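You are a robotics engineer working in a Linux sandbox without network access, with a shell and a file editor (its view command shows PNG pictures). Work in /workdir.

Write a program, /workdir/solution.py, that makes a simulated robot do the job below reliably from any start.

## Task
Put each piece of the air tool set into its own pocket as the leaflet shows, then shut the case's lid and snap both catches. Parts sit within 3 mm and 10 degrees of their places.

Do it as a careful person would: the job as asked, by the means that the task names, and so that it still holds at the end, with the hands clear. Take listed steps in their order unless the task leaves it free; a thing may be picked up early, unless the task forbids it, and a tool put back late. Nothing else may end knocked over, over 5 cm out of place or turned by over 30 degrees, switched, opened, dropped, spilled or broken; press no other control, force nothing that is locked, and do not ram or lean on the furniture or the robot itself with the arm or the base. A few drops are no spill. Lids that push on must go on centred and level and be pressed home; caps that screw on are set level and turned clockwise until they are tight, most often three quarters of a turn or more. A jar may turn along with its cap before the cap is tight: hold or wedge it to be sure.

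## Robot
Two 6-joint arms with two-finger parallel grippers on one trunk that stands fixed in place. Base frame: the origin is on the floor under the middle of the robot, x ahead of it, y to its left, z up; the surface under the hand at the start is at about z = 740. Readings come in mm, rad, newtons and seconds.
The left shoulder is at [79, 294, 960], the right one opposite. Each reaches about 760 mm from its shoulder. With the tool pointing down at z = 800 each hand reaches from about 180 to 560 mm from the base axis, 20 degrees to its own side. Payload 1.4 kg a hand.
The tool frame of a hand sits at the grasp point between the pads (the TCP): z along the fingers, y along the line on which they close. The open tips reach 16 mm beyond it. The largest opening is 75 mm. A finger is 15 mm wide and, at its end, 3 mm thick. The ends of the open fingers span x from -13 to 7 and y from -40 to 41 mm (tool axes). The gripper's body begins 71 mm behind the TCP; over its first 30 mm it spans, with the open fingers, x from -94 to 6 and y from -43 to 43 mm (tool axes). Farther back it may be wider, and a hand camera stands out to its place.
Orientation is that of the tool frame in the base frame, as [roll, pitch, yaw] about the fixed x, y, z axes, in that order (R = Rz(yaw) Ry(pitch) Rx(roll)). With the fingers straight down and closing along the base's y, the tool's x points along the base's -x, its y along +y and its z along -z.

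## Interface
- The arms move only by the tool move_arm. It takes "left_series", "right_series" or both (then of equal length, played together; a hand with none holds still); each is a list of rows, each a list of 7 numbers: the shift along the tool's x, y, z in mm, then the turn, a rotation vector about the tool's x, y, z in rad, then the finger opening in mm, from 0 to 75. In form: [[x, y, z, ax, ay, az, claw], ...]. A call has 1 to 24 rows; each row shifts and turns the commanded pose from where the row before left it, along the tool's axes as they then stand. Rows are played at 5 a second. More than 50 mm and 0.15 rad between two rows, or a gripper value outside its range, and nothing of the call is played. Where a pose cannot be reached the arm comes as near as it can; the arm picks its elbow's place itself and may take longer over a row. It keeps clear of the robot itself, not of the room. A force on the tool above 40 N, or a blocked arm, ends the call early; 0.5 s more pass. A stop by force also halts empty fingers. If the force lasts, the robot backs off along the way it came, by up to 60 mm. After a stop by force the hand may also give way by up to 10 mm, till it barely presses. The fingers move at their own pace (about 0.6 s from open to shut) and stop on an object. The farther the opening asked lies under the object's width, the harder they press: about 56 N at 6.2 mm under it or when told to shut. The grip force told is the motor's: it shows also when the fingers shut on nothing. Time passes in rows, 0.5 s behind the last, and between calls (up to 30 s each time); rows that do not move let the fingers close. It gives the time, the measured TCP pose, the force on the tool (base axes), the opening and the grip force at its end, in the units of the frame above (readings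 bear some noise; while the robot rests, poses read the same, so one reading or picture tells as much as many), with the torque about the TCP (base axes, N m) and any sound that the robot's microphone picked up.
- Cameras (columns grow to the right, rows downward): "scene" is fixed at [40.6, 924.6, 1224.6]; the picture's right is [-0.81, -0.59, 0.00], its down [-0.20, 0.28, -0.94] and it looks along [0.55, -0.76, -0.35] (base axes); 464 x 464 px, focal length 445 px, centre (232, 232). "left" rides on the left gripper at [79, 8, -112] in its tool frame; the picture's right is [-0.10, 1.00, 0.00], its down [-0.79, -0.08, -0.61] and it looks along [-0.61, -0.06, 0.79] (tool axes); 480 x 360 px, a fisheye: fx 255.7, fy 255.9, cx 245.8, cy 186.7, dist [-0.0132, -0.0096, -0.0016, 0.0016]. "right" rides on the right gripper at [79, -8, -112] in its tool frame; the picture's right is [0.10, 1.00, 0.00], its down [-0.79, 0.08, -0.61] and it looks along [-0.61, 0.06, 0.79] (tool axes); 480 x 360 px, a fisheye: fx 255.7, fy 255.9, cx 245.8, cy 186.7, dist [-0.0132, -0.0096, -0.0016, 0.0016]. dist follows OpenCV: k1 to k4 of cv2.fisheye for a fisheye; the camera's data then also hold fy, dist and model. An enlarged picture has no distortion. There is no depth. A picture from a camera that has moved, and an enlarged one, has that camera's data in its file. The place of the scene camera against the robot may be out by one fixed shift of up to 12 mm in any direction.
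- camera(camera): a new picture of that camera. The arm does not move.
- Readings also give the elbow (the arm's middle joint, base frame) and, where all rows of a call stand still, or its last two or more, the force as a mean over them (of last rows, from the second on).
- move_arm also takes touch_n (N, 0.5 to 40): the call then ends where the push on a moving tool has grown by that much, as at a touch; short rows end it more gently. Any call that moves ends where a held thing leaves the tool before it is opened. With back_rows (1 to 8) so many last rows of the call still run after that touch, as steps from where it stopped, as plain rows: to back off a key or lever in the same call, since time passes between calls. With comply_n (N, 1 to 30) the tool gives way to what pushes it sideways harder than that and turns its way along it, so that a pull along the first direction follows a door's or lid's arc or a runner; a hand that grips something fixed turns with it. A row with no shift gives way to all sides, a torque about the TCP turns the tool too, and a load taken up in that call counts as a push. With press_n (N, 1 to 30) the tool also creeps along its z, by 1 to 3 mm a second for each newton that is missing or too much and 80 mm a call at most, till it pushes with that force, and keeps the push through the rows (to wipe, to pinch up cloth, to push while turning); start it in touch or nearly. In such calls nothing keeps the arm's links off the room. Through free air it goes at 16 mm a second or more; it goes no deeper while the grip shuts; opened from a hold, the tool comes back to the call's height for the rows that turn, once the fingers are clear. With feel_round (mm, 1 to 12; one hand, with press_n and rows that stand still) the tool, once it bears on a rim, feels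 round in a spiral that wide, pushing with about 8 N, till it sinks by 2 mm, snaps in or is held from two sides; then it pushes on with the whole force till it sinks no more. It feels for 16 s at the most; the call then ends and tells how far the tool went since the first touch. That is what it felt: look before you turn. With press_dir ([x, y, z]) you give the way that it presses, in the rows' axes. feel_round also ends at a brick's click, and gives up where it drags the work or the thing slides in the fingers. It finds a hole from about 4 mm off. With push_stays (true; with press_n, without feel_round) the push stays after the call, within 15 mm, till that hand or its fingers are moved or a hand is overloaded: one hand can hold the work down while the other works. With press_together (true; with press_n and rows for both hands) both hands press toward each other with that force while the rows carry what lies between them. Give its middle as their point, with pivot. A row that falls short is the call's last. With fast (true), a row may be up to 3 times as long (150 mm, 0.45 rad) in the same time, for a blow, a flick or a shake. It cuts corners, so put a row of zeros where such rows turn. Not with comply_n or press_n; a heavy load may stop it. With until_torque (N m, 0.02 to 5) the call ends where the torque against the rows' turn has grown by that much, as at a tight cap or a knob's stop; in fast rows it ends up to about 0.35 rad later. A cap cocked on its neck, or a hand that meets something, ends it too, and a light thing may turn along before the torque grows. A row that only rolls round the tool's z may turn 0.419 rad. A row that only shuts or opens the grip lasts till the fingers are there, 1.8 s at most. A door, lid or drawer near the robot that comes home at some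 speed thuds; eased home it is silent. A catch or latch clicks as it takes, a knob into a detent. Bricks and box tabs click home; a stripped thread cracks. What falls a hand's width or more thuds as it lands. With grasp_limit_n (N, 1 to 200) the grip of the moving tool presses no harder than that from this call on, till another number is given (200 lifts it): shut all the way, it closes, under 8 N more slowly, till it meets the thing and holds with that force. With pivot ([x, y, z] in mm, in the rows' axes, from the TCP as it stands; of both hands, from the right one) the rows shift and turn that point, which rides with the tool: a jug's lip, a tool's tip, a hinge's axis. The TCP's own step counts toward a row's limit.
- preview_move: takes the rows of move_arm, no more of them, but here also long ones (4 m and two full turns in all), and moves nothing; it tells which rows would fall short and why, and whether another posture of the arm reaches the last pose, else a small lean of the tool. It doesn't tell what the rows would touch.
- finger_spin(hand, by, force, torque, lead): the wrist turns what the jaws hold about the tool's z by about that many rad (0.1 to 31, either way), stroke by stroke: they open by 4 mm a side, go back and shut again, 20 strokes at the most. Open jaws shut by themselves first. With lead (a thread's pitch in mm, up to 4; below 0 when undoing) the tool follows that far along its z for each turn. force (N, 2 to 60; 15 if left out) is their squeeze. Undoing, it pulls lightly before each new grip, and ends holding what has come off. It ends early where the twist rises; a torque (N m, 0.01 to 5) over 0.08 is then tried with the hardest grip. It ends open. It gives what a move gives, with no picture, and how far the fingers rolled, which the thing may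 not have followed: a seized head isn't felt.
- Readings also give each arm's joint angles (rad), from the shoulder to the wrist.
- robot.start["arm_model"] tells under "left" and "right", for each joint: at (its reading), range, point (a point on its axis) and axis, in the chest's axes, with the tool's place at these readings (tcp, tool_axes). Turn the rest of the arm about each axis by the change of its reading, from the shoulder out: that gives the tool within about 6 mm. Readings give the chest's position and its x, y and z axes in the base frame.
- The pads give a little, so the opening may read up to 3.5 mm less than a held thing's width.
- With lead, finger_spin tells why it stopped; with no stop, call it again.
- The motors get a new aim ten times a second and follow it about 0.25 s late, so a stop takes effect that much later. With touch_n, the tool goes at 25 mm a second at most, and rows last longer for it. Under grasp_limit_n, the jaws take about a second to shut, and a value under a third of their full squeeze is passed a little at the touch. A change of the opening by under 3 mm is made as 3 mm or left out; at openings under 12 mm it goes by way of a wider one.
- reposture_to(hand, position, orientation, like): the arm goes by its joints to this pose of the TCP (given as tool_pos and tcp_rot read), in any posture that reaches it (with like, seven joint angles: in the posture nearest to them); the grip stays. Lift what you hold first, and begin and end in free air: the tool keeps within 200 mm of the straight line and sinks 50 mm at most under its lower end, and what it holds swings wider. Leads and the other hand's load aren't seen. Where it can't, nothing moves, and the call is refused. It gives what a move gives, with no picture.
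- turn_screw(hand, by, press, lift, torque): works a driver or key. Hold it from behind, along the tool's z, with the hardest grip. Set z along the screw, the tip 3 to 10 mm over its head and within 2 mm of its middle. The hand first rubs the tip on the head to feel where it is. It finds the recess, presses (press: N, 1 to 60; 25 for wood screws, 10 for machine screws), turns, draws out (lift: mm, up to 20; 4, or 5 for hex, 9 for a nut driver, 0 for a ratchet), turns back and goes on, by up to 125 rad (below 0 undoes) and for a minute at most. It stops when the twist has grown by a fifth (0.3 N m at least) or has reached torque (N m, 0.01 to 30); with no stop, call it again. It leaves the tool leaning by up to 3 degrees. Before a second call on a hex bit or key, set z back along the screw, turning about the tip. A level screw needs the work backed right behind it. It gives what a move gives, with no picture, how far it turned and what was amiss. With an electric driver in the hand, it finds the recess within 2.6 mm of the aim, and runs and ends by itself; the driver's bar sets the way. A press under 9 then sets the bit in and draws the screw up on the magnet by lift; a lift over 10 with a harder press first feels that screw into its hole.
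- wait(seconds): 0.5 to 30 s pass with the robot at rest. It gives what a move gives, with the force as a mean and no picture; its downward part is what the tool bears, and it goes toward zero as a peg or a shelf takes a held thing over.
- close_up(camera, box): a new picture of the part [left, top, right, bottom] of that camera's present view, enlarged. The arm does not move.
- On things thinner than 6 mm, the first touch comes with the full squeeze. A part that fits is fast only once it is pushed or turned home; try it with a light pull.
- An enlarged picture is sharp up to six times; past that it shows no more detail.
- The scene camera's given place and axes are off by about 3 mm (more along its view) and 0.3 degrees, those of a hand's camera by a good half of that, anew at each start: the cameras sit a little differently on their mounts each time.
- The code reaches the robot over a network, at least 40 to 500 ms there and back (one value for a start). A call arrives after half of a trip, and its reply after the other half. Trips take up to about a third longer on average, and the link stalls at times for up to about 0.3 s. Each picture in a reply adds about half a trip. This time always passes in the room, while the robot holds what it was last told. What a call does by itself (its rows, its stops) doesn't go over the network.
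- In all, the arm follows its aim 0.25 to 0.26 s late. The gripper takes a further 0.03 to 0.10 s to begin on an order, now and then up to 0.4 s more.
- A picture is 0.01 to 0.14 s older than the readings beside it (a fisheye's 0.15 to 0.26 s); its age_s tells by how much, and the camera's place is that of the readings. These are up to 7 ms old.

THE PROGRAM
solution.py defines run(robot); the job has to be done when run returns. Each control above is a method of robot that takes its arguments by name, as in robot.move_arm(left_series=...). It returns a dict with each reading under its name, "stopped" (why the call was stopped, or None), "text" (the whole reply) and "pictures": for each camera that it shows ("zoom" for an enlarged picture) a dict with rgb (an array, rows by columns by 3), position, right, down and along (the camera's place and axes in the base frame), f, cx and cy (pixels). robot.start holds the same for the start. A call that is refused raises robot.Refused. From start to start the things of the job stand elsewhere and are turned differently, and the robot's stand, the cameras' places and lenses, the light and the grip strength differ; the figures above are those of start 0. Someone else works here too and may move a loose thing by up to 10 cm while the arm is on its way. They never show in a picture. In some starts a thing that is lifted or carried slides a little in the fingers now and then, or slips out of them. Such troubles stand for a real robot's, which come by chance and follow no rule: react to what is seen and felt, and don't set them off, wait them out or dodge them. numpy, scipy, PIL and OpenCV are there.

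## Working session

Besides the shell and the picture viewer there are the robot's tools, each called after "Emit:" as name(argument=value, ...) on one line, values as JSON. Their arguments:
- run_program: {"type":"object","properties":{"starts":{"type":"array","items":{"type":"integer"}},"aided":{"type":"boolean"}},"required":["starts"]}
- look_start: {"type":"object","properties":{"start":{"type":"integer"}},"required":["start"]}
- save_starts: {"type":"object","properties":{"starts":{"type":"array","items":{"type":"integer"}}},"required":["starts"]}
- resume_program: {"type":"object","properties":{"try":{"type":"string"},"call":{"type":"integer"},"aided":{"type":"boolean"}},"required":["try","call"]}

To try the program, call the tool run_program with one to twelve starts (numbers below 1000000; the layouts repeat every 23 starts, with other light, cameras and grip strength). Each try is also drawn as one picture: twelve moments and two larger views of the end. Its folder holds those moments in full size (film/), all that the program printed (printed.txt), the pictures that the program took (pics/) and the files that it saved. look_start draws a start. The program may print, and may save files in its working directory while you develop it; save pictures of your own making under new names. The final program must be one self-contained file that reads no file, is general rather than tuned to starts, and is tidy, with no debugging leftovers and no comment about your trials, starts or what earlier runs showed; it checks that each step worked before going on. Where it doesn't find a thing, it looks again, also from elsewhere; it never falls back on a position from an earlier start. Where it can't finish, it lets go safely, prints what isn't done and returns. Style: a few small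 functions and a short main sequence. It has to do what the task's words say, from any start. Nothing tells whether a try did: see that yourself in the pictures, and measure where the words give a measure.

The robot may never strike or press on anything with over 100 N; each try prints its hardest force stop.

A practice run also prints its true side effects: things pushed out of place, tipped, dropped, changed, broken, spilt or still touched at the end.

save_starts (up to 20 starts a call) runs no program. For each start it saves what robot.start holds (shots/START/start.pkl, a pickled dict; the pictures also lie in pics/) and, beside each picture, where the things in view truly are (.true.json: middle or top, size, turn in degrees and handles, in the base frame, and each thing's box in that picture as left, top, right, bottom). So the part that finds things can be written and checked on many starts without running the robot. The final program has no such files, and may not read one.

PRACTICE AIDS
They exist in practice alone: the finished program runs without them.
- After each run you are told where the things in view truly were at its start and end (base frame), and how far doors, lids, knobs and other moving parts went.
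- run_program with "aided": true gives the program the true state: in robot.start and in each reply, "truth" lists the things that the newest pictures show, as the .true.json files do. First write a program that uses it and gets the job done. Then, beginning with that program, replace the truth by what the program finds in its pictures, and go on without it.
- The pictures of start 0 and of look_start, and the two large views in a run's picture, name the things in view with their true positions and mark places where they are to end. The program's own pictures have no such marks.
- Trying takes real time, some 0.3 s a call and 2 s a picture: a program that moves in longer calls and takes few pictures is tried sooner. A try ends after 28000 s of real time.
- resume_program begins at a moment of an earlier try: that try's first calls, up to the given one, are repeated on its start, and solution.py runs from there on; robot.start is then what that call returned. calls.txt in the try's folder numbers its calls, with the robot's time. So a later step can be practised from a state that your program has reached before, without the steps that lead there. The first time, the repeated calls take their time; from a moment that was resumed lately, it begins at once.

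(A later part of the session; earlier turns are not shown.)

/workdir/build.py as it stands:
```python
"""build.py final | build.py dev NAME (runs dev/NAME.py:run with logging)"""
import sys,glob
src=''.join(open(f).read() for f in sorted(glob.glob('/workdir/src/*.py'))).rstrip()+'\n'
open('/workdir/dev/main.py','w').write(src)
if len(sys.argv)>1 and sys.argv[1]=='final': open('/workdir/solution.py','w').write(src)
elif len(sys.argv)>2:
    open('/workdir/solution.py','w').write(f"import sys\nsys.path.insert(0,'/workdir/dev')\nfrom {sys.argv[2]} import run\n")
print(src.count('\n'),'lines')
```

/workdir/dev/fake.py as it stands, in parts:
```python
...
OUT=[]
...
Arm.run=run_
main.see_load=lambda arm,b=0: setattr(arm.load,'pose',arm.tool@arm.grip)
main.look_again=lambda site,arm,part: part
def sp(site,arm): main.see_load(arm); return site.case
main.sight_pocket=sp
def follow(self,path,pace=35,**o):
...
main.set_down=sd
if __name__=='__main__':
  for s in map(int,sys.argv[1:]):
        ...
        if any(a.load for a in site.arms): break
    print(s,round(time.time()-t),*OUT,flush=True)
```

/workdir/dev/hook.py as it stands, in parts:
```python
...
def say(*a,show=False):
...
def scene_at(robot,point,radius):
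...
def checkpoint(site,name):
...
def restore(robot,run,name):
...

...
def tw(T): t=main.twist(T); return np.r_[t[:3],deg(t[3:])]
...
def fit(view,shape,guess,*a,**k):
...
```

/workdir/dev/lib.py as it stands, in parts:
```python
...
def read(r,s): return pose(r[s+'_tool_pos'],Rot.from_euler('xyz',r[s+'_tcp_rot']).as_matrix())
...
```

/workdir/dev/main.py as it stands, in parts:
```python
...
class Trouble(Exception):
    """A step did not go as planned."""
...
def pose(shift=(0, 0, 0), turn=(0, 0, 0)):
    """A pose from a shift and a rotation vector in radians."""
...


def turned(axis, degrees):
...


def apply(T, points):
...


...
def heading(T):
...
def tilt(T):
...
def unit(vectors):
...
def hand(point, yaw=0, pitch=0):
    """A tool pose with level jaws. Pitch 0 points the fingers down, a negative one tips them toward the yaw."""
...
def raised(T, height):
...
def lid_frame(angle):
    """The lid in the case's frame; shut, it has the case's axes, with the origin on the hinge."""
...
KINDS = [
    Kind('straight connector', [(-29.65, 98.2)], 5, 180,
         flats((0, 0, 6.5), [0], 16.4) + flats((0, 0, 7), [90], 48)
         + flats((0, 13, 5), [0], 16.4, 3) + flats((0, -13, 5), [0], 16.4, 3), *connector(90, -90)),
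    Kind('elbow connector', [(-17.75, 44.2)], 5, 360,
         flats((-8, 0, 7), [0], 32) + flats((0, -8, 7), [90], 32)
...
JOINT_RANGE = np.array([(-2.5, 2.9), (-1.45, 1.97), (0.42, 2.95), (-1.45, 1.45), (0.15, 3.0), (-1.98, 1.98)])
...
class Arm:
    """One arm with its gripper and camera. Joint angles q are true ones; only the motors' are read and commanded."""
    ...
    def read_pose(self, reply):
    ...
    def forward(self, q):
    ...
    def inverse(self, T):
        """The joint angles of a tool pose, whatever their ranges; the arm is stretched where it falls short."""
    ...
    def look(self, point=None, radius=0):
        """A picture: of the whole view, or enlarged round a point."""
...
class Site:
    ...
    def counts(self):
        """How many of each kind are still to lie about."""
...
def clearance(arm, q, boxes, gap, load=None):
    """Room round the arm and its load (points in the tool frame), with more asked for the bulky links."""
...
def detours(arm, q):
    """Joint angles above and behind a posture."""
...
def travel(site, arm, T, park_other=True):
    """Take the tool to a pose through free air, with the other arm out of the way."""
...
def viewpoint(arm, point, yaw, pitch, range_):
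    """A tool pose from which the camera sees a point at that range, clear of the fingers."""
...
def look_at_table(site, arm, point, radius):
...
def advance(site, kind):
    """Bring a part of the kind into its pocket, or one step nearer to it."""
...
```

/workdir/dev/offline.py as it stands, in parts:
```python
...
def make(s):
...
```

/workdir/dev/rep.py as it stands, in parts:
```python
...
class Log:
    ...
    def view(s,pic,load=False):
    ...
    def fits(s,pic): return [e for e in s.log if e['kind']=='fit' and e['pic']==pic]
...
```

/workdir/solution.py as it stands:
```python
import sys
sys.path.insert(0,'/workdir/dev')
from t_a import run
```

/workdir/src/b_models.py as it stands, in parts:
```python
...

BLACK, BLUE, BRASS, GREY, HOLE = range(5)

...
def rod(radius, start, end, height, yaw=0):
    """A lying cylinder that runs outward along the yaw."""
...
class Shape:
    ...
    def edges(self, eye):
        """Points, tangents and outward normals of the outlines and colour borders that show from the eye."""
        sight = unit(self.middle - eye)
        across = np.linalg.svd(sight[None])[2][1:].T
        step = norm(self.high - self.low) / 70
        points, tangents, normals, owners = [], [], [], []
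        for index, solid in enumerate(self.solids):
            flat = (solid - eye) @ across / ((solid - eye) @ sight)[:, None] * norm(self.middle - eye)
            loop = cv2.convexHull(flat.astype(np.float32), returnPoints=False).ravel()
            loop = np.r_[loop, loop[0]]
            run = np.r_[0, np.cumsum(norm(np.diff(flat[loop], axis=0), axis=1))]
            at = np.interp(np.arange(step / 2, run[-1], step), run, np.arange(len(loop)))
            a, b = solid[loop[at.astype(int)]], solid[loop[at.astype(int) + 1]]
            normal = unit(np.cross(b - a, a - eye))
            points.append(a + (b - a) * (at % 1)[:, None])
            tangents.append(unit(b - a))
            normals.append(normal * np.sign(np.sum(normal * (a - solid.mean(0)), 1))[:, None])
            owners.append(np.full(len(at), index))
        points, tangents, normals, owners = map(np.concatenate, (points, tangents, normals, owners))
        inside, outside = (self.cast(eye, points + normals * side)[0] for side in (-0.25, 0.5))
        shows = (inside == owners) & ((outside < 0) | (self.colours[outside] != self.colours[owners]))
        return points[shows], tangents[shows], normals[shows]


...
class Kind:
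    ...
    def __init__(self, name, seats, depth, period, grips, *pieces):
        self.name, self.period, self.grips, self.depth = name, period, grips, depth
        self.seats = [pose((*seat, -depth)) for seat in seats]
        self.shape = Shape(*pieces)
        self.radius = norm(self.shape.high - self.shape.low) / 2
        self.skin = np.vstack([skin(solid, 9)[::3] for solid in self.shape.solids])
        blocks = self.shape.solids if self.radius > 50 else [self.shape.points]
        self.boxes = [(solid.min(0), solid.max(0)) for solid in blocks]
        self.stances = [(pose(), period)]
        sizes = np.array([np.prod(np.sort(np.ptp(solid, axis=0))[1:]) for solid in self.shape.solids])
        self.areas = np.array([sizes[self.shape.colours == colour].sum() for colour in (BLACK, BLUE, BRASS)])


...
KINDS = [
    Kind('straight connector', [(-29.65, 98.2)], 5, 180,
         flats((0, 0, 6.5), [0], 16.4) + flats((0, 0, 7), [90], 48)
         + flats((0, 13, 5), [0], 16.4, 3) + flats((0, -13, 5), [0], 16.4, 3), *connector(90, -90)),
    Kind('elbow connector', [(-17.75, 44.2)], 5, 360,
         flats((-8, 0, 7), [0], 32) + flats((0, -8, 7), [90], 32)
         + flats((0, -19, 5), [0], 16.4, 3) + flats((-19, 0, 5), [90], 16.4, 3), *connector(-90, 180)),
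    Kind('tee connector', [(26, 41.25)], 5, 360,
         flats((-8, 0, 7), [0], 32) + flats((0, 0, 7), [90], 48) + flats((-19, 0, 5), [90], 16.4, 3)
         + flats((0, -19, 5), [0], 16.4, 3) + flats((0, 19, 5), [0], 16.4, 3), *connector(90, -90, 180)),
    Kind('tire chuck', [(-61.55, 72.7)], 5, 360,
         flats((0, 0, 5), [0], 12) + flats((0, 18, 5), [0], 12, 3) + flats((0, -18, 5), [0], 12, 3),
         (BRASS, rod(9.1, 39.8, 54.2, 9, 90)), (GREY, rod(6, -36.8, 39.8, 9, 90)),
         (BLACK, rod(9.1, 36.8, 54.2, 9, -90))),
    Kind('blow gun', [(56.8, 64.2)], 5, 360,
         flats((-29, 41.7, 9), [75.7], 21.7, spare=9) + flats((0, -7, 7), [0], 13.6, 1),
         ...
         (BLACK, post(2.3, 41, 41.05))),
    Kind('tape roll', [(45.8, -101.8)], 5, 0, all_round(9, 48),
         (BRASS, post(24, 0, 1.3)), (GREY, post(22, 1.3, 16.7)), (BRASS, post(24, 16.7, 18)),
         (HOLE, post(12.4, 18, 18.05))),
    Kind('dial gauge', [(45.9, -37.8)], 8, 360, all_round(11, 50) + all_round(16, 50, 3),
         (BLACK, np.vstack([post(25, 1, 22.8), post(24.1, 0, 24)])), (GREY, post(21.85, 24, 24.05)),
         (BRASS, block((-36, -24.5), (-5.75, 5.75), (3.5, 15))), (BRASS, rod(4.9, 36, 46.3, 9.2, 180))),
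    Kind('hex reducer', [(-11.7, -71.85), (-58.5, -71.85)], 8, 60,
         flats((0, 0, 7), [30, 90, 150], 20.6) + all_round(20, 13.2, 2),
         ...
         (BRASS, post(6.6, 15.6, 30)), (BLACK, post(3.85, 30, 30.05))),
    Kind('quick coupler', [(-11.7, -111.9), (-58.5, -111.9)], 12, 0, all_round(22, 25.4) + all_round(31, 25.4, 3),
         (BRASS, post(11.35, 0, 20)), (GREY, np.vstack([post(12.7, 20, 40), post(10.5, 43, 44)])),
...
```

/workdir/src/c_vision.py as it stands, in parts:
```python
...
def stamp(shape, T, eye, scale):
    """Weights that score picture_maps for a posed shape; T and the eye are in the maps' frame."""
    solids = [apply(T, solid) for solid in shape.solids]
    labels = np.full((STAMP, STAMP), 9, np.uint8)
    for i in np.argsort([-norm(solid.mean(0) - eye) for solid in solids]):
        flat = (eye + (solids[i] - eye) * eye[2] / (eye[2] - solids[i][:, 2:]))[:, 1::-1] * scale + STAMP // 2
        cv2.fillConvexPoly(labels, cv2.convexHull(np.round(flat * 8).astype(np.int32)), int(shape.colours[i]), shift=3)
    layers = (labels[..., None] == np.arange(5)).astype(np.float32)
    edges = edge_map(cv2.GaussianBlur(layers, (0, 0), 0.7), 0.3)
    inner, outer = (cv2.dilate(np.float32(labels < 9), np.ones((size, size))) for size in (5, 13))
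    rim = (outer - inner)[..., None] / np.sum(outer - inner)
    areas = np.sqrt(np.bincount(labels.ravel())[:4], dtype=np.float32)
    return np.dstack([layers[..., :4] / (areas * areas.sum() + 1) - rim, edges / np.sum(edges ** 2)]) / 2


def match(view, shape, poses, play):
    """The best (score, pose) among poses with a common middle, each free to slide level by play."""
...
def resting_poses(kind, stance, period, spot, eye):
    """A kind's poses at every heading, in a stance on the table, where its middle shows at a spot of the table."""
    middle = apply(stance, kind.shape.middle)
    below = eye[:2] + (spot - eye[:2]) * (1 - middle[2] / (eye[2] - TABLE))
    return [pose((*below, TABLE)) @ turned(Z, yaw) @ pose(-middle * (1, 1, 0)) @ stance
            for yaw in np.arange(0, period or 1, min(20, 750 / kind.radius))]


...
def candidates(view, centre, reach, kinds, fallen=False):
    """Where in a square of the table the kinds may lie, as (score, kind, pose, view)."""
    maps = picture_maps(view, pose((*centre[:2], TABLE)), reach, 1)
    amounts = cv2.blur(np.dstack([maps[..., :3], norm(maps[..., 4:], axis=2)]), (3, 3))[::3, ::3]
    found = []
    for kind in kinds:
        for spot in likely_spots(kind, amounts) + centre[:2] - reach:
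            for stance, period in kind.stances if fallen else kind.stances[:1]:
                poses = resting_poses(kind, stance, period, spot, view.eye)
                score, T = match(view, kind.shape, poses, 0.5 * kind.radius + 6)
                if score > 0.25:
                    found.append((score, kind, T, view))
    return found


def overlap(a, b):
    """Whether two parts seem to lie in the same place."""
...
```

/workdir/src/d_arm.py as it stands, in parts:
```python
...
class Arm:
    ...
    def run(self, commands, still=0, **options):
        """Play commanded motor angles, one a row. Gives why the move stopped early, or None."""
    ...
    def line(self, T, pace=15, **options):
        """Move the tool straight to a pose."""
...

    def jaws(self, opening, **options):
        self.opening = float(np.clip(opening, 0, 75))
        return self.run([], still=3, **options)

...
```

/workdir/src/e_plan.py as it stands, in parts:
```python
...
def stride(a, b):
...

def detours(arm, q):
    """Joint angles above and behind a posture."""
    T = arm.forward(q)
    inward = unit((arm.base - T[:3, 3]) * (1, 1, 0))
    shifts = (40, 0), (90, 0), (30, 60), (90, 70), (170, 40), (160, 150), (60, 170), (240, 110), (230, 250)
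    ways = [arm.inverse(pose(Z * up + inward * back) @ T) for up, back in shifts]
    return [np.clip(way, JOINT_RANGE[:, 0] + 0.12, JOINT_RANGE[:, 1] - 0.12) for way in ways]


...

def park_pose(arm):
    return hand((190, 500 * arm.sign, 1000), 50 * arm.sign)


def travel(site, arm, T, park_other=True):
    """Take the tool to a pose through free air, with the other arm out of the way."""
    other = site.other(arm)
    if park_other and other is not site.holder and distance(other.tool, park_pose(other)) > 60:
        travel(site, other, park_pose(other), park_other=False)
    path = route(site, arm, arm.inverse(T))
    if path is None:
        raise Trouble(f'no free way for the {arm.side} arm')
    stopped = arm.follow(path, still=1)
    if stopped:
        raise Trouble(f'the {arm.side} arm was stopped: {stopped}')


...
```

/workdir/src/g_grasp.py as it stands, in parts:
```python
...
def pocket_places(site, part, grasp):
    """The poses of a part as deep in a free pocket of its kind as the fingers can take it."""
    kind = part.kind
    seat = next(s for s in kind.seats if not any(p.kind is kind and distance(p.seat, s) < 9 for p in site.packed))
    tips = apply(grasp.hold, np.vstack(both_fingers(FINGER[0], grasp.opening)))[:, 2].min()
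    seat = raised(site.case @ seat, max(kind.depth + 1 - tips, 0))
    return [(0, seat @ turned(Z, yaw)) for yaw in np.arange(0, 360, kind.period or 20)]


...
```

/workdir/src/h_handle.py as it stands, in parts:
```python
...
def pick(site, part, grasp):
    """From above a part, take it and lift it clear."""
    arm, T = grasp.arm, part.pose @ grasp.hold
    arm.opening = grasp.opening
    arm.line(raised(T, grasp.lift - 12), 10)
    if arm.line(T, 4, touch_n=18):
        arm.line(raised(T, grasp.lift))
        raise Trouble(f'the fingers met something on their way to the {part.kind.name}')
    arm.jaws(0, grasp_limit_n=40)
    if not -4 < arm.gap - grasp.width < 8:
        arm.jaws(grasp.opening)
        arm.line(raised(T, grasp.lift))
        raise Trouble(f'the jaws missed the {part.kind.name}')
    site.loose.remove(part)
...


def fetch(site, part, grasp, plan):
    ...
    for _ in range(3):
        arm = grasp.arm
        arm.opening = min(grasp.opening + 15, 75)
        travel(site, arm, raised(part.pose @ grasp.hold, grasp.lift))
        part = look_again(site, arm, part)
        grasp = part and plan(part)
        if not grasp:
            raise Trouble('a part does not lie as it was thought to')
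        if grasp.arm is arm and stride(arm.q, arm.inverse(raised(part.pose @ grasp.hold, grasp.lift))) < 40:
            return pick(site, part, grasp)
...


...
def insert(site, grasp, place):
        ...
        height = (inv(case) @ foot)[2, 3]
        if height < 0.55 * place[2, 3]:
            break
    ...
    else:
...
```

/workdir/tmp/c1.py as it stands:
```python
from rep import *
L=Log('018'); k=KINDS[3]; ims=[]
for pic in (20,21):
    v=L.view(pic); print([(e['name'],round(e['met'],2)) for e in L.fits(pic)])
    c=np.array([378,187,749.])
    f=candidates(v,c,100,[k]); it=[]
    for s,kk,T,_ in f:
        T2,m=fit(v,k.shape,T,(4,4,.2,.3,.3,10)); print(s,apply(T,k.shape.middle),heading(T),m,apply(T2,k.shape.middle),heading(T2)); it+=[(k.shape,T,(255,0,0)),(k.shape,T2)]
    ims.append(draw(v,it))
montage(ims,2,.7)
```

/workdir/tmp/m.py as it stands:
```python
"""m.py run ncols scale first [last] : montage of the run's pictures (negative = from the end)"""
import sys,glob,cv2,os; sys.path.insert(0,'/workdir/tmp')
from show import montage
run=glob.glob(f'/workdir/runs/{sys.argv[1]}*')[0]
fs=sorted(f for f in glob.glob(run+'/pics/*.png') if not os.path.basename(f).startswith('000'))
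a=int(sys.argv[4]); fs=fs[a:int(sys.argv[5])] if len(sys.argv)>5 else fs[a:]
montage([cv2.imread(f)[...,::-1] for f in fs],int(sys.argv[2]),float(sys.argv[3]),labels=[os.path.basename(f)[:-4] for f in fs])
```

View /workdir/tmp/a.png

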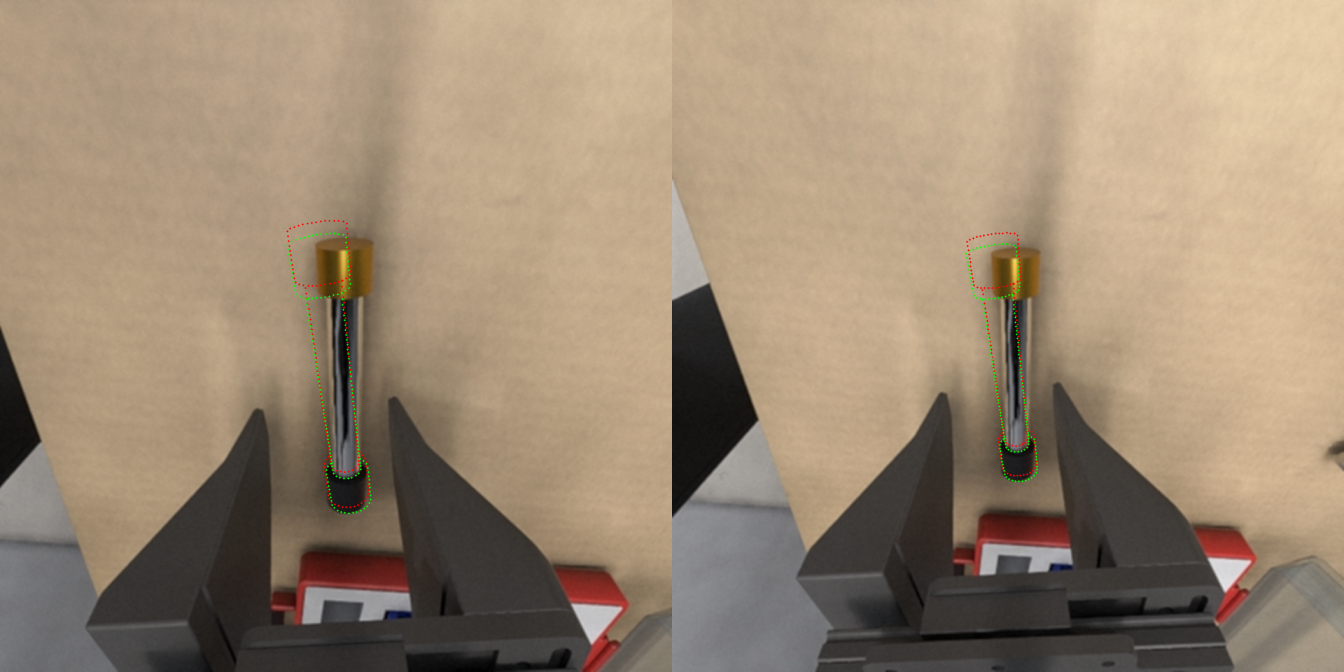

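```bash
cd /workdir; cat > tmp/c2.py <<'E'
from rep import *
import re
L=Log('018')
notes=open(L.dir+'/notes.txt').read().split('\n')
last=None
for i,l in enumerate(notes):
    m=re.search(r'again pic (\d+)',l)
    if m: last=int(m[1])
    if 'PICK' in l:
        z=[re.search(r' z (\S+) znom (\S+)',x) for x in notes[i:i+6]]; z=[x for x in z if x][0]
        k=next(k for k in KINDS if k.name in l); v=L.view(last)
        pos=np.array(re.search(r'\[([^\]]*)\] z0',l)[1].split(),float)
        f=min((e for e in L.fits(last) if e['name']==k.name),key=lambda e:norm(apply(e['T'],k.shape.middle)-pos))
        out=[]
        for sl in (3,6):
            T,met=fit(v,k.shape,f['T'],(5,5,sl,.3,.3,10 if k.period else .3)); out+=[T[2,3]-740]
        print(k.name[:8],pos[:2],'true dz %.1f'%(float(z[1])-float(z[2])),np.array(out),round(float(met),2))
E
./py tmp/c2.py
cat > tmp/c3.py <<'E'
from rep import *
import hook
L=Log('018'); site,n=pickle.load(open(glob.glob('runs/015*/ck_cal.pkl')[0],'rb'))
arms={a.side:a for a in site.arms}; cmd={s:a.forward(a.command) for s,a in arms.items()}; mot={s:a.motors for s,a in arms.items()}
R=[]
for e in L.log:
    if e['kind']!='move': continue
    for s,a in arms.items():
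        rows=e['kw'].get(s+'_series')
        if not rows: continue
        cs=[a.inverse(cmd[s])]
        for r in rows: cmd[s]=cmd[s]@pose(r[:3],r[3:6]); cs.append(a.inverse(cmd[s]))
        m=a.inverse(a.read_pose(e['r'])); 
        R.append(dict(n=e['n'],s=s,cs=np.array(cs),m0=mot[s],m=m,step=max(norm(r[:3]) for r in rows),still=norm(rows[-1][:6])==0,touch='touch_n' in e['kw'],dz=cmd[s][2,3]-a.forward(m)[2,3],mv=a.forward(m)[:3,3]-a.forward(mot[s])[:3,3])); mot[s]=m
pickle.dump(R,open('tmp/R.pkl','wb'))
for i,r in enumerate(R):
    if r['touch']:
        p=R[i-1]; print(r['s'][0],r['n'],'prev mv',p['mv'][2].round(1),'lag',np.degrees(p['cs'][-1]-p['m']).round(2).tolist(),'| mv',r['mv'][2].round(1),np.degrees(r['m']-r['m0']).round(1).tolist(),'lag',np.degrees(r['cs'][-1]-r['m']).round(2).tolist())
E
./py tmp/c3.py
```

```text
straight [303.3  82. ] true dz 0.8 [-0.2 -0.2] 0.91
elbow co [465.8 348.3] true dz -3.7 [-4.6 -4.7] 0.97
tee conn [295.1 185.2] true dz 0.8 [-0.7 -0.7] 0.96
blow gun [556.9 234.9] true dz -4.7 [-4.5 -4.5] 0.75
steel ni [ 528.5 -215.3] true dz -3.1 [-3.4 -3.6] 0.89
steel ni [ 353.8 -465.9] true dz -0.9 [-0.1 -0.1] 0.79
steel ni [ 474.6 -278.3] true dz -2.9 [-2.  -2.1] 0.78
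tape rol [ 293.4 -315.3] true dz 0.4 [0.4 0.4] 0.95
dial gau [ 401.4 -399.7] true dz -0.8 [-1.3 -1.3] 0.95
hex redu [ 498.  -330.3] true dz -2.3 [-0.8 -0.8] 0.98
hex redu [ 390.2 -557.4] true dz -0.4 [-0.9 -0.9] 0.99
quick co [ 438.8 -468.5] true dz -1.6 [-1.3 -1.3] 0.81
quick co [ 419.4 -228.7] true dz -1.1 [-1.9 -2. ] 0.8
l 72 prev mv -10.3 lag [0.24, 0.71, -0.43, -0.15, 0.14, -0.33] | mv -20.3 [0.0, 2.5, 1.5, -3.9, -0.0, -0.3] lag [0.22, 0.96, -0.06, 0.01, -0.07, -0.06]
l 89 prev mv -9.5 lag [0.23, 0.4, 0.28, -0.46, -0.35, 0.38] | mv -17.4 [0.0, 2.3, 0.6, -3.3, 0.1, -0.0] lag [0.23, 0.54, 0.6, -0.58, -0.4, 0.39]
l 116 prev mv -11.9 lag [0.46, 0.23, 0.34, -0.05, -0.24, 0.28] | mv -20.4 [0.1, 4.1, 1.6, -5.5, -0.0, 0.1] lag [0.39, 0.3, 0.02, 0.09, -0.21, 0.23]
l 136 prev mv -12.6 lag [0.36, 0.52, 0.01, -0.4, -0.16, -0.13] | mv -25.9 [0.2, 1.6, 2.8, -4.2, 0.1, -0.1] lag [0.21, 0.64, 0.09, 0.09, -0.09, -0.3]
r 153 prev mv -14.3 lag [0.29, 0.82, -0.04, -0.01, 0.41, 0.56] | mv -40.2 [0.1, 2.7, 4.0, -6.6, 0.0, 0.1] lag [0.23, 0.79, -0.04, -0.06, 0.4, 0.5]
r 174 prev mv -12.0 lag [0.17, 0.03, 0.77, -0.37, -0.35, -0.39] | mv -40.4 [0.0, 4.8, 3.0, -7.6, 0.0, -0.2] lag [0.02, 0.31, 0.12, -0.16, -0.38, -0.17]
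r 190 prev mv -10.1 lag [0.29, 0.49, -0.27, 0.44, 0.06, -0.27] | mv -41.1 [0.1, 4.1, 2.7, -5.5, -0.0, -0.1] lag [0.17, 0.28, 0.54, -0.55, -0.09, -0.17]
r 208 prev mv -13.1 lag [0.31, 0.01, 0.18, -0.21, -0.16, -0.2] | mv -19.3 [0.1, 3.9, 0.8, -4.5, 0.0, -0.0] lag [0.24, -0.24, 0.43, -0.38, 0.02, -0.01]
r 235 prev mv -13.2 lag [0.38, 0.02, -0.35, -0.26, 0.47, 0.35] | mv -21.8 [-0.0, 3.3, 1.1, -4.6, 0.4, 0.2] lag [0.39, 0.13, 0.51, -0.33, 0.08, 0.14]
r 256 prev mv -12.4 lag [0.41, 0.25, 0.3, -0.17, -0.12, -0.45] | mv -31.7 [0.1, 4.5, 1.4, -5.9, 0.1, -0.3] lag [0.28, 0.41, 0.41, -0.53, 0.12, -0.17]
r 272 prev mv -11.2 lag [0.32, -0.04, 0.73, -0.58, -0.3, 0.08] | mv -34.0 [0.2, 3.5, 2.0, -5.0, 0.0, -0.1] lag [0.12, 0.05, 0.72, -0.77, -0.31, -0.42]
r 288 prev mv -12.3 lag [0.26, 0.37, 0.32, -0.07, -0.27, -0.32] | mv -31.0 [0.1, 2.8, 2.3, -5.2, 0.1, 0.1] lag [0.13, 0.5, 0.33, -0.2, -0.33, -0.4]
r 314 prev mv -13.8 lag [0.0, 0.09, 0.49, -0.16, 0.16, -0.44] | mv -31.5 [0.1, 3.5, 2.2, -5.4, -0.1, -0.3] lag [0.14, 0.18, 0.41, -0.39, 0.09, -0.15]
```

```bash
cd /workdir; python3 - <<'E'
def sub(f,*pairs):
    s=open(f).read()
    for a,b in zip(pairs[::2],pairs[1::2]):
        assert s.count(a)==1,(f,a,s.count(a)); s=s.replace(a,b)
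    open(f,'w').write(s)
open('dev/ed.py','w').write('''def sub(f,*pairs):
    f='/workdir/'+f; s=open(f).read()
    for a,b in zip(pairs[::2],pairs[1::2]):
        assert s.count(a)==1,(f,a,s.count(a)); s=s.replace(a,b)
    open(f,'w').write(s)
def between(f,a,b,new):
    f='/workdir/'+f; s=open(f).read(); i=s.index(a); j=s.index(b,i+1) if b else len(s)
    open(f,'w').write(s[:i]+new+s[j:])
''')
sub('src/b_models.py',"[(-29.65, 98.2)], 5,","[(-29.65, 98.2)], 5.2,","[(-17.75, 44.2)], 5,","[(-17.75, 44.2)], 5.2,","[(26, 41.25)], 5,","[(26, 41.25)], 5.2,",
 "[(-61.55, 72.7)], 5,","[(-61.55, 72.7)], 6,","[(56.8, 64.2)], 5,","[(56.8, 64.2)], 9,","[(45.8, -101.8)], 5,","[(45.8, -101.8)], 6,","[(45.9, -37.8)], 8,","[(45.9, -37.8)], 9.5,",
 "(-58.5, -71.85)], 8,","(-58.5, -71.85)], 7,","(-58.5, -111.9)], 12,","(-58.5, -111.9)], 15.5,")
sub('src/c_vision.py','''                if score > 0.25:
                    found.append((score, kind, T, view))
''','''                if score > 0.25:
                    middle = pose(apply(T, kind.shape.middle))
                    yaws = np.linspace(-0.5, 0.5, 5) * kind.yaw_step if period else [0]
                    score, T = match(view, kind.shape, [middle @ turned(Z, yaw) @ inv(middle) @ T for yaw in yaws], 8)
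                    found.append((score, kind, T, view))
''',"min(20, 750 / kind.radius))","kind.yaw_step)")
sub('src/b_models.py',"        self.skin = np","        self.yaw_step = min(20, 750 / self.radius)\n        self.skin = np")
sub('src/d_arm.py','''    def jaws(self''','''    def lower(self, T, pace, **options):
        """Come down onto a pose: stop a little short of it, then add to the command what is still missing."""
        return (self.line(raised(T, 5), pace, still=1, **options)
                or self.run([self.command + self.inverse(T) - self.q], still=1))

    def jaws(self''')
sub('src/h_handle.py','''    arm, T = grasp.arm, part.pose @ grasp.hold
    arm.opening = grasp.opening
    arm.line(raised(T, grasp.lift - 12), 10)
    if arm.line(T, 4, touch_n=18):
''','''    arm = grasp.arm
    arm.opening = grasp.opening
    arm.line(raised(part.pose @ grasp.hold, grasp.lift - 10), 10, still=1)
    view = look_at_table(site, arm, part.middle, part.kind.radius + 15)
    seen, met = fit(view, part.kind.shape, part.pose, (5, 5, 4, 0.3, 0.3, 5 if part.kind.period else 0.1), (3, 2, 1.2, 0.8, 0.5))
    T = (seen if met > 0.55 else part.pose) @ grasp.hold
    if arm.lower(T, 4, touch_n=18):
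''',"if height < 0.55 * place[2, 3]:","if height < 0.55 * place[2, 3]:")
sub('src/g_grasp.py',"max(kind.depth + 1 - tips, 0))\n    return [(0, seat @ turned(Z, yaw)) for yaw in np.arange(0, 360, kind.period or 20)]",
 "max(kind.depth + 0.8 - tips, 0))\n    return [(0, seat @ turned(Z, yaw)) for yaw in np.arange(0, 360, kind.period or 20) if tips > 3]")
E
python3 build.py; ./py tmp/c1.py; for s in 2 4 5 15; do ./py dev/fake.py $s; done
```

```text
1230 lines
[('tire chuck', np.float32(0.36))]
0.64507765 [365.5 193.1 749. ] 6.731660205708068 0.73816544 [367.2 193.5 748.9] 7.999927529323564
[('tire chuck', np.float32(0.5)), ('hex reducer', np.float32(0.47))]
0.6311807 [365.5 193.1 749. ] 6.731660205708068 0.5408039 [365.9 193.3 748.9] 6.210615215977003
(672, 1344, 3)Traceback (most recent call last):
  File "/workdir/dev/fake.py", line 29, in <module>
    try: main.advance(site,kind)
         ~~~~~~~~~~~~^^^^^^^^^^^
  File "/workdir/dev/main.py", line 1229, in advance
    return put_away(site, fetch(site, part, grasp, pocket_plan(site, EASY + 3) if for_pocket else plan), for_pocket)
                          ~~~~~^^^^^^^^^^^^^^^^^^^^^^^^^^^^^^^^^^^^^^^^^^^^^^^^^^^^^^^^^^^^^^^^^^^^^^^^
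  File "/workdir/dev/main.py", line 1145, in fetch
    return pick(site, part, grasp)
  File "/workdir/dev/fake.py", line 18, in pick
    def pick(site,part,g): g.arm.w=g.width; OUT.append(f'{part.kind.name[:3]}:{g.arm.side[0]}{round(tilt(part.pose@g.hold))-180}'); return _pick(site,part,g)
                                                                                                                                           ~~~~~^^^^^^^^^^^^^
  File "/workdir/dev/main.py", line 1116, in pick
    view = look_at_table(site, arm, part.middle, part.kind.radius + 15)
  File "/workdir/dev/main.py", line 934, in look_at_table
    view = arm.look(np.asarray(point, float), radius)
  File "/workdir/dev/main.py", line 727, in look
    return View(self.robot.close_up(camera=self.side, box=box)['pictures']['zoom'], camera, self.screens())
                ^^^^^^^^^^^^^^^^^^^
AttributeError: 'R' object has no attribute 'close_up'
Traceback (most recent call last):
  File "/workdir/dev/fake.py", line 29, in <module>
    try: main.advance(site,kind)
         ~~~~~~~~~~~~^^^^^^^^^^^
  File "/workdir/dev/main.py", line 1229, in advance
    return put_away(site, fetch(site, part, grasp, pocket_plan(site, EASY + 3) if for_pocket else plan), for_pocket)
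                          ~~~~~^^^^^^^^^^^^^^^^^^^^^^^^^^^^^^^^^^^^^^^^^^^^^^^^^^^^^^^^^^^^^^^^^^^^^^^^
  File "/workdir/dev/main.py", line 1145, in fetch
    return pick(site, part, grasp)
  File "/workdir/dev/fake.py", line 18, in pick
    def pick(site,part,g): g.arm.w=g.width; OUT.append(f'{part.kind.name[:3]}:{g.arm.side[0]}{round(tilt(part.pose@g.hold))-180}'); return _pick(site,part,g)
                                                                                                                                           ~~~~~^^^^^^^^^^^^^
  File "/workdir/dev/main.py", line 1116, in pick
    view = look_at_table(site, arm, part.middle, part.kind.radius + 15)
  File "/workdir/dev/main.py", line 934, in look_at_table
    view = arm.look(np.asarray(point, float), radius)
  File "/workdir/dev/main.py", line 727, in look
    return View(self.robot.close_up(camera=self.side, box=box)['pictures']['zoom'], camera, self.screens())
                ^^^^^^^^^^^^^^^^^^^
AttributeError: 'R' object has no attribute 'close_up'
Traceback (most recent call last):
  File "/workdir/dev/fake.py", line 29, in <module>
    try: main.advance(site,kind)
         ~~~~~~~~~~~~^^^^^^^^^^^
  File "/workdir/dev/main.py", line 1229, in advance
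    return put_away(site, fetch(site, part, grasp, pocket_plan(site, EASY + 3) if for_pocket else plan), for_pocket)
                          ~~~~~^^^^^^^^^^^^^^^^^^^^^^^^^^^^^^^^^^^^^^^^^^^^^^^^^^^^^^^^^^^^^^^^^^^^^^^^
  File "/workdir/dev/main.py", line 1145, in fetch
    return pick(site, part, grasp)
  File "/workdir/dev/fake.py", line 18, in pick
    def pick(site,part,g): g.arm.w=g.width; OUT.append(f'{part.kind.name[:3]}:{g.arm.side[0]}{round(tilt(part.pose@g.hold))-180}'); return _pick(site,part,g)
                                                                                                                                           ~~~~~^^^^^^^^^^^^^
  File "/workdir/dev/main.py", line 1116, in pick
    view = look_at_table(site, arm, part.middle, part.kind.radius + 15)
  File "/workdir/dev/main.py", line 934, in look_at_table
    view = arm.look(np.asarray(point, float), radius)
  File "/workdir/dev/main.py", line 727, in look
    return View(self.robot.close_up(camera=self.side, box=box)['pictures']['zoom'], camera, self.screens())
                ^^^^^^^^^^^^^^^^^^^
AttributeError: 'R' object has no attribute 'close_up'
Traceback (most recent call last):
  File "/workdir/dev/fake.py", line 29, in <module>
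    try: main.advance(site,kind)
         ~~~~~~~~~~~~^^^^^^^^^^^
  File "/workdir/dev/main.py", line 1229, in advance
    return put_away(site, fetch(site, part, grasp, pocket_plan(site, EASY + 3) if for_pocket else plan), for_pocket)
                          ~~~~~^^^^^^^^^^^^^^^^^^^^^^^^^^^^^^^^^^^^^^^^^^^^^^^^^^^^^^^^^^^^^^^^^^^^^^^^
  File "/workdir/dev/main.py", line 1145, in fetch
    return pick(site, part, grasp)
  File "/workdir/dev/fake.py", line 18, in pick
    def pick(site,part,g): g.arm.w=g.width; OUT.append(f'{part.kind.name[:3]}:{g.arm.side[0]}{round(tilt(part.pose@g.hold))-180}'); return _pick(site,part,g)
                                                                                                                                           ~~~~~^^^^^^^^^^^^^
  File "/workdir/dev/main.py", line 1116, in pick
    view = look_at_table(site, arm, part.middle, part.kind.radius + 15)
  File "/workdir/dev/main.py", line 934, in look_at_table
    view = arm.look(np.asarray(point, float), radius)
  File "/workdir/dev/main.py", line 727, in look
    return View(self.robot.close_up(camera=self.side, box=box)['pictures']['zoom'], camera, self.screens())
                ^^^^^^^^^^^^^^^^^^^
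AttributeError: 'R' object has no attribute 'close_up'
```

```bash
cd /workdir; ./py - <<'E'
from ed import *
sub('src/b_models.py',"BLACK, BLUE, BRASS, GREY, HOLE = range(5)","BLACK, BLUE, BRASS, GREY, HOLE, CHROME = range(6)     # chrome mirrors the table and has no outline to go by",
"        return points[shows], tangents[shows], normals[shows]","        shows &= self.colours[owners] != CHROME\n        return points[shows], tangents[shows], normals[shows]",
"(GREY, rod(6, -36.8, 39.8, 9, 90))","(CHROME, rod(6, -36.8, 39.8, 9, 90))")
sub('src/c_vision.py',"        cv2.fillConvexPoly(labels, cv2.convexHull(np.round(flat * 8).astype(np.int32)), int(shape.colours[i]), shift=3)",
"        label = GREY if shape.colours[i] == CHROME else int(shape.colours[i])\n        cv2.fillConvexPoly(labels, cv2.convexHull(np.round(flat * 8).astype(np.int32)), label, shift=3)")
sub('dev/fake.py',"main.sight_pocket=sp","""class V:
    eye=np.zeros(3)
main.look_at_table=lambda *a: V(); main.fit=lambda v,s,T,*a,**k:(T,1); Arm.look=lambda *a,**k:V(); main.sight_case=lambda site,v: site.case""","main.see_load=lambda arm,b=0:","main.see_load=lambda arm,b=0,noise=0:")
E
python3 build.py; ./py tmp/c1.py; for s in 2 4 5 15; do ./py dev/fake.py $s 2>&1 | tail -3; done
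```

```text
1232 lines
[('tire chuck', np.float32(0.36))]
0.64507765 [365.5 193.1 749. ] 6.731660205708068 0.6987952 [367.1 193.4 748.8] 8.352926811814942
[('tire chuck', np.float32(0.5)), ('hex reducer', np.float32(0.47))]
0.6311807 [365.5 193.1 749. ] 6.731660205708068 0.6506024 [367.1 193.4 748.8] 7.854472045809716
(672, 1344, 3)
2 3 str:l0 elb:l0 tee:l-28 !!no free way for the left arm
4 45 str:l-15 elb:l-15 tee:r-28 tir:l0 blo:l-15>(526,352) blo:l-15 ste:r0 !!no free way for the right arm tap:r-15 dia:r-28 hex:r-28 hex:r0 qui:r-15 qui:r-15
5 31 str:l0 elb:l0>(332,262) elb:l0 tee:l-15 tir:l-15 !!no free way for the left arm ste:r0 ste:r-15 ste:r0 tap:r-15 !!no way to get at the dial gauge hex:r0 hex:r0 qui:r-28 qui:r0
15 18 str:l0 elb:l0 tee:l-15 tir:l0 blo:l-15 ste:r-15 ste:r0 ste:r-15 tap:r-15 dia:r-44>(531,-215) !!no free way for the right arm
```

```bash
cd /workdir; cat > tmp/c4.py <<'E'
from fake import *
_r=main.route
def route(site,arm,goal,*a,**k):
    r=_r(site,arm,goal,*a,**k)
    if r is None:
        boxes=site.boxes(arm); load=apply(arm.grip,arm.load.kind.skin) if arm.load else None
        room=lambda q: clearance(arm,q,boxes,arm.gap,load)
        for q in (arm.q,goal):
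            T=arm.forward(q); print('  end',T[:3,3],round(heading(T@turned(Z,180))),round(tilt(T)),q,'room %.1f'%room(q),[round(min(room(x) for x in np.linspace(q,d,8)[1:])) for d in detours(arm,q)])
        print('  case',site.case[:2,3],'load',arm.load and arm.load.kind.name)
        pickle.dump((site,arm,goal),open(f'tmp/route{S}.pkl','wb'))
    return r
main.route=route
for S in (2,4,5,15):
    site=make(S)
    try:
        for kind in KINDS:
            while site.counts()[kind]: main.advance(site,kind)
    except Trouble as e: print(S,e,kind.name)
E
./py tmp/c4.py 2>&1 | tail -30
```

```text
  end [293.4 160.4 778.3] -61 152 [ 0.5  0.2  2.6 -0.   1.3 -0.6] room 4.5 [4, 3, 11, 11, 8, -19, -37, 17, 41]
  end [469.   98.7 805.3] -90 152 [ 0.4  0.7  1.5  0.7  1.1 -1.1] room 13.5 [17, 23, 13, 22, 33, 36, 22, 45, 55]
  case [451.  50.] load tee connector
2 no free way for the left arm tee connector
  end [474.1 -80.6 834. ] -60 180 [0.4 0.9 1.1 1.1 1.6 1.4] room 23.0 [29, 35, 28, 37, 47, 52, 38, 59, 71]
  end [ 654.4 -252.7  818.7] -2 143 [0.1 1.  1.1 0.4 1.6 0.1] room 14.1 [14, 14, 15, 15, 15, 17, 16, 17, 27]
  case [500. -50.] load None
4 no free way for the right arm steel nipple
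  end [389.4  72.2 818. ] -90 165 [ 0.8  0.9  1.2  1.2  1.8 -0.8] room 28.2 [33, 38, 33, 42, 48, 56, 42, 60, 72]
  end [648.2 193.7 799.6] -16 143 [ 0.2  1.   1.1  0.4  1.5 -0.1] room 8.7 [8, 8, 6, 7, 8, 10, 6, 11, 15]
  case [451.   0.] load None
5 no free way for the left arm blow gun
  end [ 603.8 -143.3  780.8] 67 136 [ 0.2  1.1  1.1  0.5  0.9 -0.9] room 9.5 [9, -4, 3, 1, 0, 2, 3, 3, 8]
  end [ 521.4 -217.   785.7] 10 136 [ 0.2  0.6  2.1 -0.3  1.6  0. ] room 20.0 [26, 32, 25, 35, 44, 52, 37, 58, 28]
  case [451.  50.] load dial gauge
15 no free way for the right arm dial gauge
```

```bash
cd /workdir; ./py - <<'E'
from ed import *
between('src/e_plan.py','def detours(','def park_pose','''def sidestep(arm, q, toward, chance):
    """Random joint angles near a posture, mostly above it and nearer to the shoulder and to another posture."""
    T, size = arm.forward(q), chance.uniform(15, 110)
    shift = size * (0.8 * Z + 0.3 * unit(arm.base - T[:3, 3]) + chance.normal(0, 0.45, 3))
    q = arm.inverse(pose(shift) @ T @ pose(turn=chance.normal(0, size / 1500, 3)))
    return np.clip(q + (toward - q) * chance.uniform() ** 4 / 2, JOINT_RANGE[:, 0] + 0.1, JOINT_RANGE[:, 1] - 0.1)


def route(site, arm, goal, margin):
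    """A free way to joint angles, or None. The room kept grows from what each end has up to the margin."""
    boxes, chance = site.boxes(arm), np.random.default_rng(0)
    load = apply(arm.grip, arm.load.kind.skin) if arm.load else None
    room = lambda q: clearance(arm, q, boxes, max(arm.gap, arm.opening), load)
    ends = [(q, room(q) - 1) for q in (arm.q, goal)]
    safe = lambda q: room(q) >= min(margin, *(spare + margin / 250 * stride(q, end) for end, spare in ends))
    free = lambda a, b: all(map(safe, chance.permutation(np.linspace(a, b, int(stride(a, b) / margin) + 3))))
    trees, way = ([[arm.q]], [[goal]]), [arm.q, goal]
    for count in range(0 if free(*way) else 500):
        tree, other = trees[count % 2], trees[1 - count % 2]
        branch = tree[int(len(tree) * chance.uniform() ** 0.7)]
        q = sidestep(arm, branch[-1], other[0][0], chance)
        if free(branch[-1], q):
            tree.append(branch + [q])
            nearest = sorted(other, key=lambda twig: stride(twig[-1], q) + chance.uniform(0, 200))[0]
            if free(q, nearest[-1]):
                way = (tree[-1] + nearest[::-1])[::-1 if count % 2 else 1]
                break
        way = None
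    for skip in (3, 2, 1, 1) if way else ():
        for i in range(len(way) - skip - 2, -1, -1):
            if i + skip + 1 < len(way) and free(way[i], way[i + skip + 1]):
                del way[i + 1:i + skip + 1]
    return way and way[1:]


''')
sub('src/e_plan.py','''    path = route(site, arm, arm.inverse(T))
    if path is None:
        raise Trouble(f'no free way for the {arm.side} arm')
    stopped = arm.follow(path, still=1)
    if stopped:
        raise Trouble(f'the {arm.side} arm was stopped: {stopped}')
''','''    for margin, pace in ((25, 35), (10, 15)):
        path = route(site, arm, arm.inverse(T), margin)
        if path:
            return check(arm.follow(path, pace, still=1))
    raise Trouble(f'no free way for the {arm.side} arm')
''','''def park_pose''','''def check(stopped):
    if stopped:
        raise Trouble(f'an arm was stopped: {stopped}')


def park_pose''')
s=open('dev/fake.py').read()
s=s.replace("if __name__","""_route=main.route; RT=[]
def route(site,arm,goal,margin):
    t=time.time(); r=_route(site,arm,goal,margin); t=time.time()-t
    if r: RT.append((t,sum(stride(a,b) for a,b in zip([arm.q]+r,r)),stride(arm.q,goal)))
    else: OUT.append(f'[no{margin} {t:.0f}s]')
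    return r
main.route=route
if __name__""").replace("print(s,round(time.time()-t),*OUT,flush=True)","print(s,round(time.time()-t),'route',np.sum(RT,0).round(),*OUT,flush=True); RT.clear()")
open('dev/fake.py','w').write(s)
E
python3 build.py; (./py dev/fake.py 0 2 4 2>&1 | tail -4) & ./py dev/fake.py 5 15 6 2>&1 | tail -4; wait
```

```text
1238 lines
5 68 route [    7. 16102. 11822.] str:l0 elb:l0>(332,262) elb:l0 tee:l-15 tir:l-15 blo:l-37>(491,304) blo:l-15 ste:r0 ste:r-15 ste:r0 tap:r-15 !!no way to get at the dial gauge hex:r0 hex:r0 qui:r-28 qui:r0
15 29 route [    7. 17101. 11429.] str:l0 elb:l0 tee:l-15 tir:l0 blo:l-15 ste:r-15 ste:r0 ste:r-15 tap:r-15 dia:r-44>(531,-215) dia:r-28 hex:r-15 hex:r0 qui:r-44 qui:r0
6 42 route [   11. 19116. 13558.] str:l0 elb:l-15 tee:l-15 tir:l-15 blo:l-15 ste:l0 ste:r0 ste:r-15 tap:r0 dia:r-28 hex:r-28 hex:r-55>(540,-210) hex:r-15 qui:r0 qui:r-15
0 31 route [    8. 16955. 12971.] str:l0 elb:l0 tee:l-15 tir:l0 blo:l-28 ste:r0 ste:r0 ste:r0 tap:r0 dia:r-28 hex:r-15 hex:r0 qui:r0 qui:r0
2 59 route [    6. 16666. 12416.] str:l0 elb:l0 tee:l-28 tir:l-15 blo:l-28>(504,428) blo:l-15 ste:r-15 ste:r0 !!no way to get at the steel nipple tap:r-15 dia:r-28 hex:r-28 hex:r-28 qui:r0 qui:r0
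4 68 route [    7. 21687. 15883.] str:l-15 elb:l-15 tee:r-28 tir:l0 blo:l-15>(526,352) blo:l-15 ste:r0 ste:r-37 ste:r-60>(440,-270) ste:r0 tap:r-15 dia:r-28 hex:r-28 hex:r0 qui:r-15 qui:r-15
```

```bash
cd /workdir; tail -3 runs/018_start0/calls.txt | cut -c1-150; grep checkpoint runs/018_start0/notes.txt | tail -2
cat > src/i_lid.py <<'E'

# ---------------------------------------------------------------- the lid and its catches

TAB, TAB_WIDTH = np.array([-190, 0, 15]), 50      # the lid's tab, in the lid's frame


def tab_pose(site, angle):
    """The tool pose that pinches the tab's ends, so that it can pivot between the pads."""
    point = apply(site.case @ lid_frame(angle), TAB)
    return hand(point, heading(site.case), np.interp(angle, (0, 70), (-50, -70))) @ pose((1, 0, -11))


def take_lid(site, arm):
    T = tab_pose(site, site.lid)
    arm.opening = 75
    travel(site, arm, T @ pose(Z * -35))
    arm.line(T, 6)
    arm.jaws(0, grasp_limit_n=10)
    if abs(arm.gap - TAB_WIDTH) > 4:
        raise Trouble('the jaws missed the tab of the lid')
    site.holder = arm


def swing_lid(site, angle):
    arm = site.holder
    check(arm.follow([arm.inverse(tab_pose(site, a)) for a in np.linspace(site.lid, angle, 15)[1:]], 12, still=1))
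    site.lid = angle


def leave_lid(site):
    arm, site.holder = site.holder, None
    arm.jaws(75)
    arm.line(arm.tool @ pose(Z * -35), 8)
E
cat > dev/t_lid.py <<'E'
from hook import *
from main import *
@wrap
def run(robot):
    site=restore(robot,'018','end'); arm=site.arms[0]; c=site.case[:3,3]+[0,0,50]
    take_lid(site,arm); say('gap',arm.gap); arm.look()
    for a in (15,108,-1):
        swing_lid(site,a); say(a,arm.gap,arm.force,tw(inv(tab_pose(site,a))@arm.tool),STATE['last'].get('sound'),show=True); arm.look(); scene_at(robot,c,170)
    leave_lid(site); site.lid=0; arm.look()
    for yaw,pitch,y in ((0,-30,85),(-60,-20,85),(0,-10,0)):
        p=apply(site.case,(-100,y,0)); travel(site,arm,viewpoint(arm,p,yaw,pitch,200 if y else 300)); arm.look(p,45 if y else 170)
    checkpoint(site,'shut')
E
python3 build.py dev t_lid
```

```text
324 581.0 s move_arm
325 582.6 s move_arm
326 582.7 s close_up
[326] checkpoint 13 326
[326] checkpoint end 326
1271 lines
```

Emit:
resume_program(try="018_start0", call=326, aided=true)

```text
start 0: the program ran to its end; ended at 635 s after 28 calls; force stops 0; side effects: none; picture: runs/019_start0/film.png
truly, at the start (base frame, mm): blow gun middle [572.0, 222.0, 751.0], turned -126.0 degrees; dial gauge middle [402.0, -404.0, 752.0], turned -106.0 degrees; thread tape roll middle [334.0, -261.0, 749.0], turned 45.0 degrees; tire chuck middle [381.0, 187.0, 749.0], turned -83.0 degrees; quick coupler middle [438.0, -474.0, 762.0], turned -139.0 degrees; hex reducer middle [502.0, -338.0, 755.0], turned -112.0 degrees; quick coupler middle [422.0, -235.0, 762.0], turned 79.0 degrees; hex reducer middle [388.0, -562.0, 755.0], turned -29.0 degrees; steel nipple middle [533.0, -224.0, 760.0], turned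 174.0 degrees; steel nipple middle [477.0, -286.0, 760.0], turned 15.0 degrees; steel nipple middle [352.0, -470.0, 760.0], turned -169.0 degrees; tee connector middle [309.0, 181.0, 748.0], turned -68.0 degrees; elbow connector middle [483.0, 343.0, 748.0], turned 121.0 degrees; straight connector middle [313.0, 79.0, 748.0], turned 123.0 degrees; left case catch middle [346.0, 35.0, 757.0], turned to 60.0 degrees (shut 0.0, open 60.0); air tool case middle [452.0, -50.0, 752.0], turned -90.0 degrees
truly, at the end (base frame, mm): blow gun middle [484.0, 13.0, 766.0], turned -90.0 degrees; dial gauge middle [489.0, -87.0, 766.0], turned -90.0 degrees; thread tape roll middle [501.0, -151.0, 767.0], turned 149.0 degrees; tire chuck middle [381.0, 187.0, 749.0], turned -83.0 degrees; quick coupler middle [442.0, -162.0, 770.0], turned -119.0 degrees; hex reducer middle [444.0, -122.0, 772.0], turned -91.0 degrees; quick coupler middle [396.0, -162.0, 770.0], turned 80.0 degrees; hex reducer middle [396.0, -123.0, 772.0], turned 30.0 degrees; steel nipple middle [429.0, -83.0, 774.0], turned -149.0 degrees; steel nipple middle [411.0, -53.0, 774.0], turned 91.0 degrees; steel nipple middle [392.0, -84.0, 774.0], turned -90.0 degrees; tee connector middle [473.0, -9.0, 767.0], turned -90.0 degrees; elbow connector middle [431.0, -14.0, 767.0], turned -90.0 degrees; straight connector middle [425.0, 48.0, 768.0], turned 90.0 degrees; clear case lid middle [452.0, -50.0, 792.0], turned to -0.0 degrees (shut 0.0, open 108.0); right case catch middle [346.0, -135.0, 757.0], turned to 60.0 degrees (shut 0.0, open 60.0)
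truly, parts that move: left case catch turns from 0 (shut) to 60 (open) degrees: 60 at the start, 60 to 60 on the way, 60 at the end; clear case lid turns from 0 (shut) to 108 (open) degrees: 108 at the start, -0 to 108 on the way, -0 at the end; right case catch turns from 0 (shut) to 60 (open) degrees: 60 at the start, 60 to 60 on the way, 60 at the end
15 49.90 [-1.3  1.9  0.6] [ 3.   1.8  0.9 -0.  -0.2  0.3] None
108 49.90 [-5.2  3.6 -0.1] [-1.4  2.6 -1.  -0.3 -0.4  0.2] None
-1 49.90 [-4.2  4.3  7.9] [-9.1  2.  -4.7 -0.2 -1.5 -0.1] None
real 37.83 cpu 3.20 calls 354 pics 12
```

```bash
cd /workdir; python3 tmp/m.py 019 4 0.8 -12
```

```text
(1152, 1536, 3)
```

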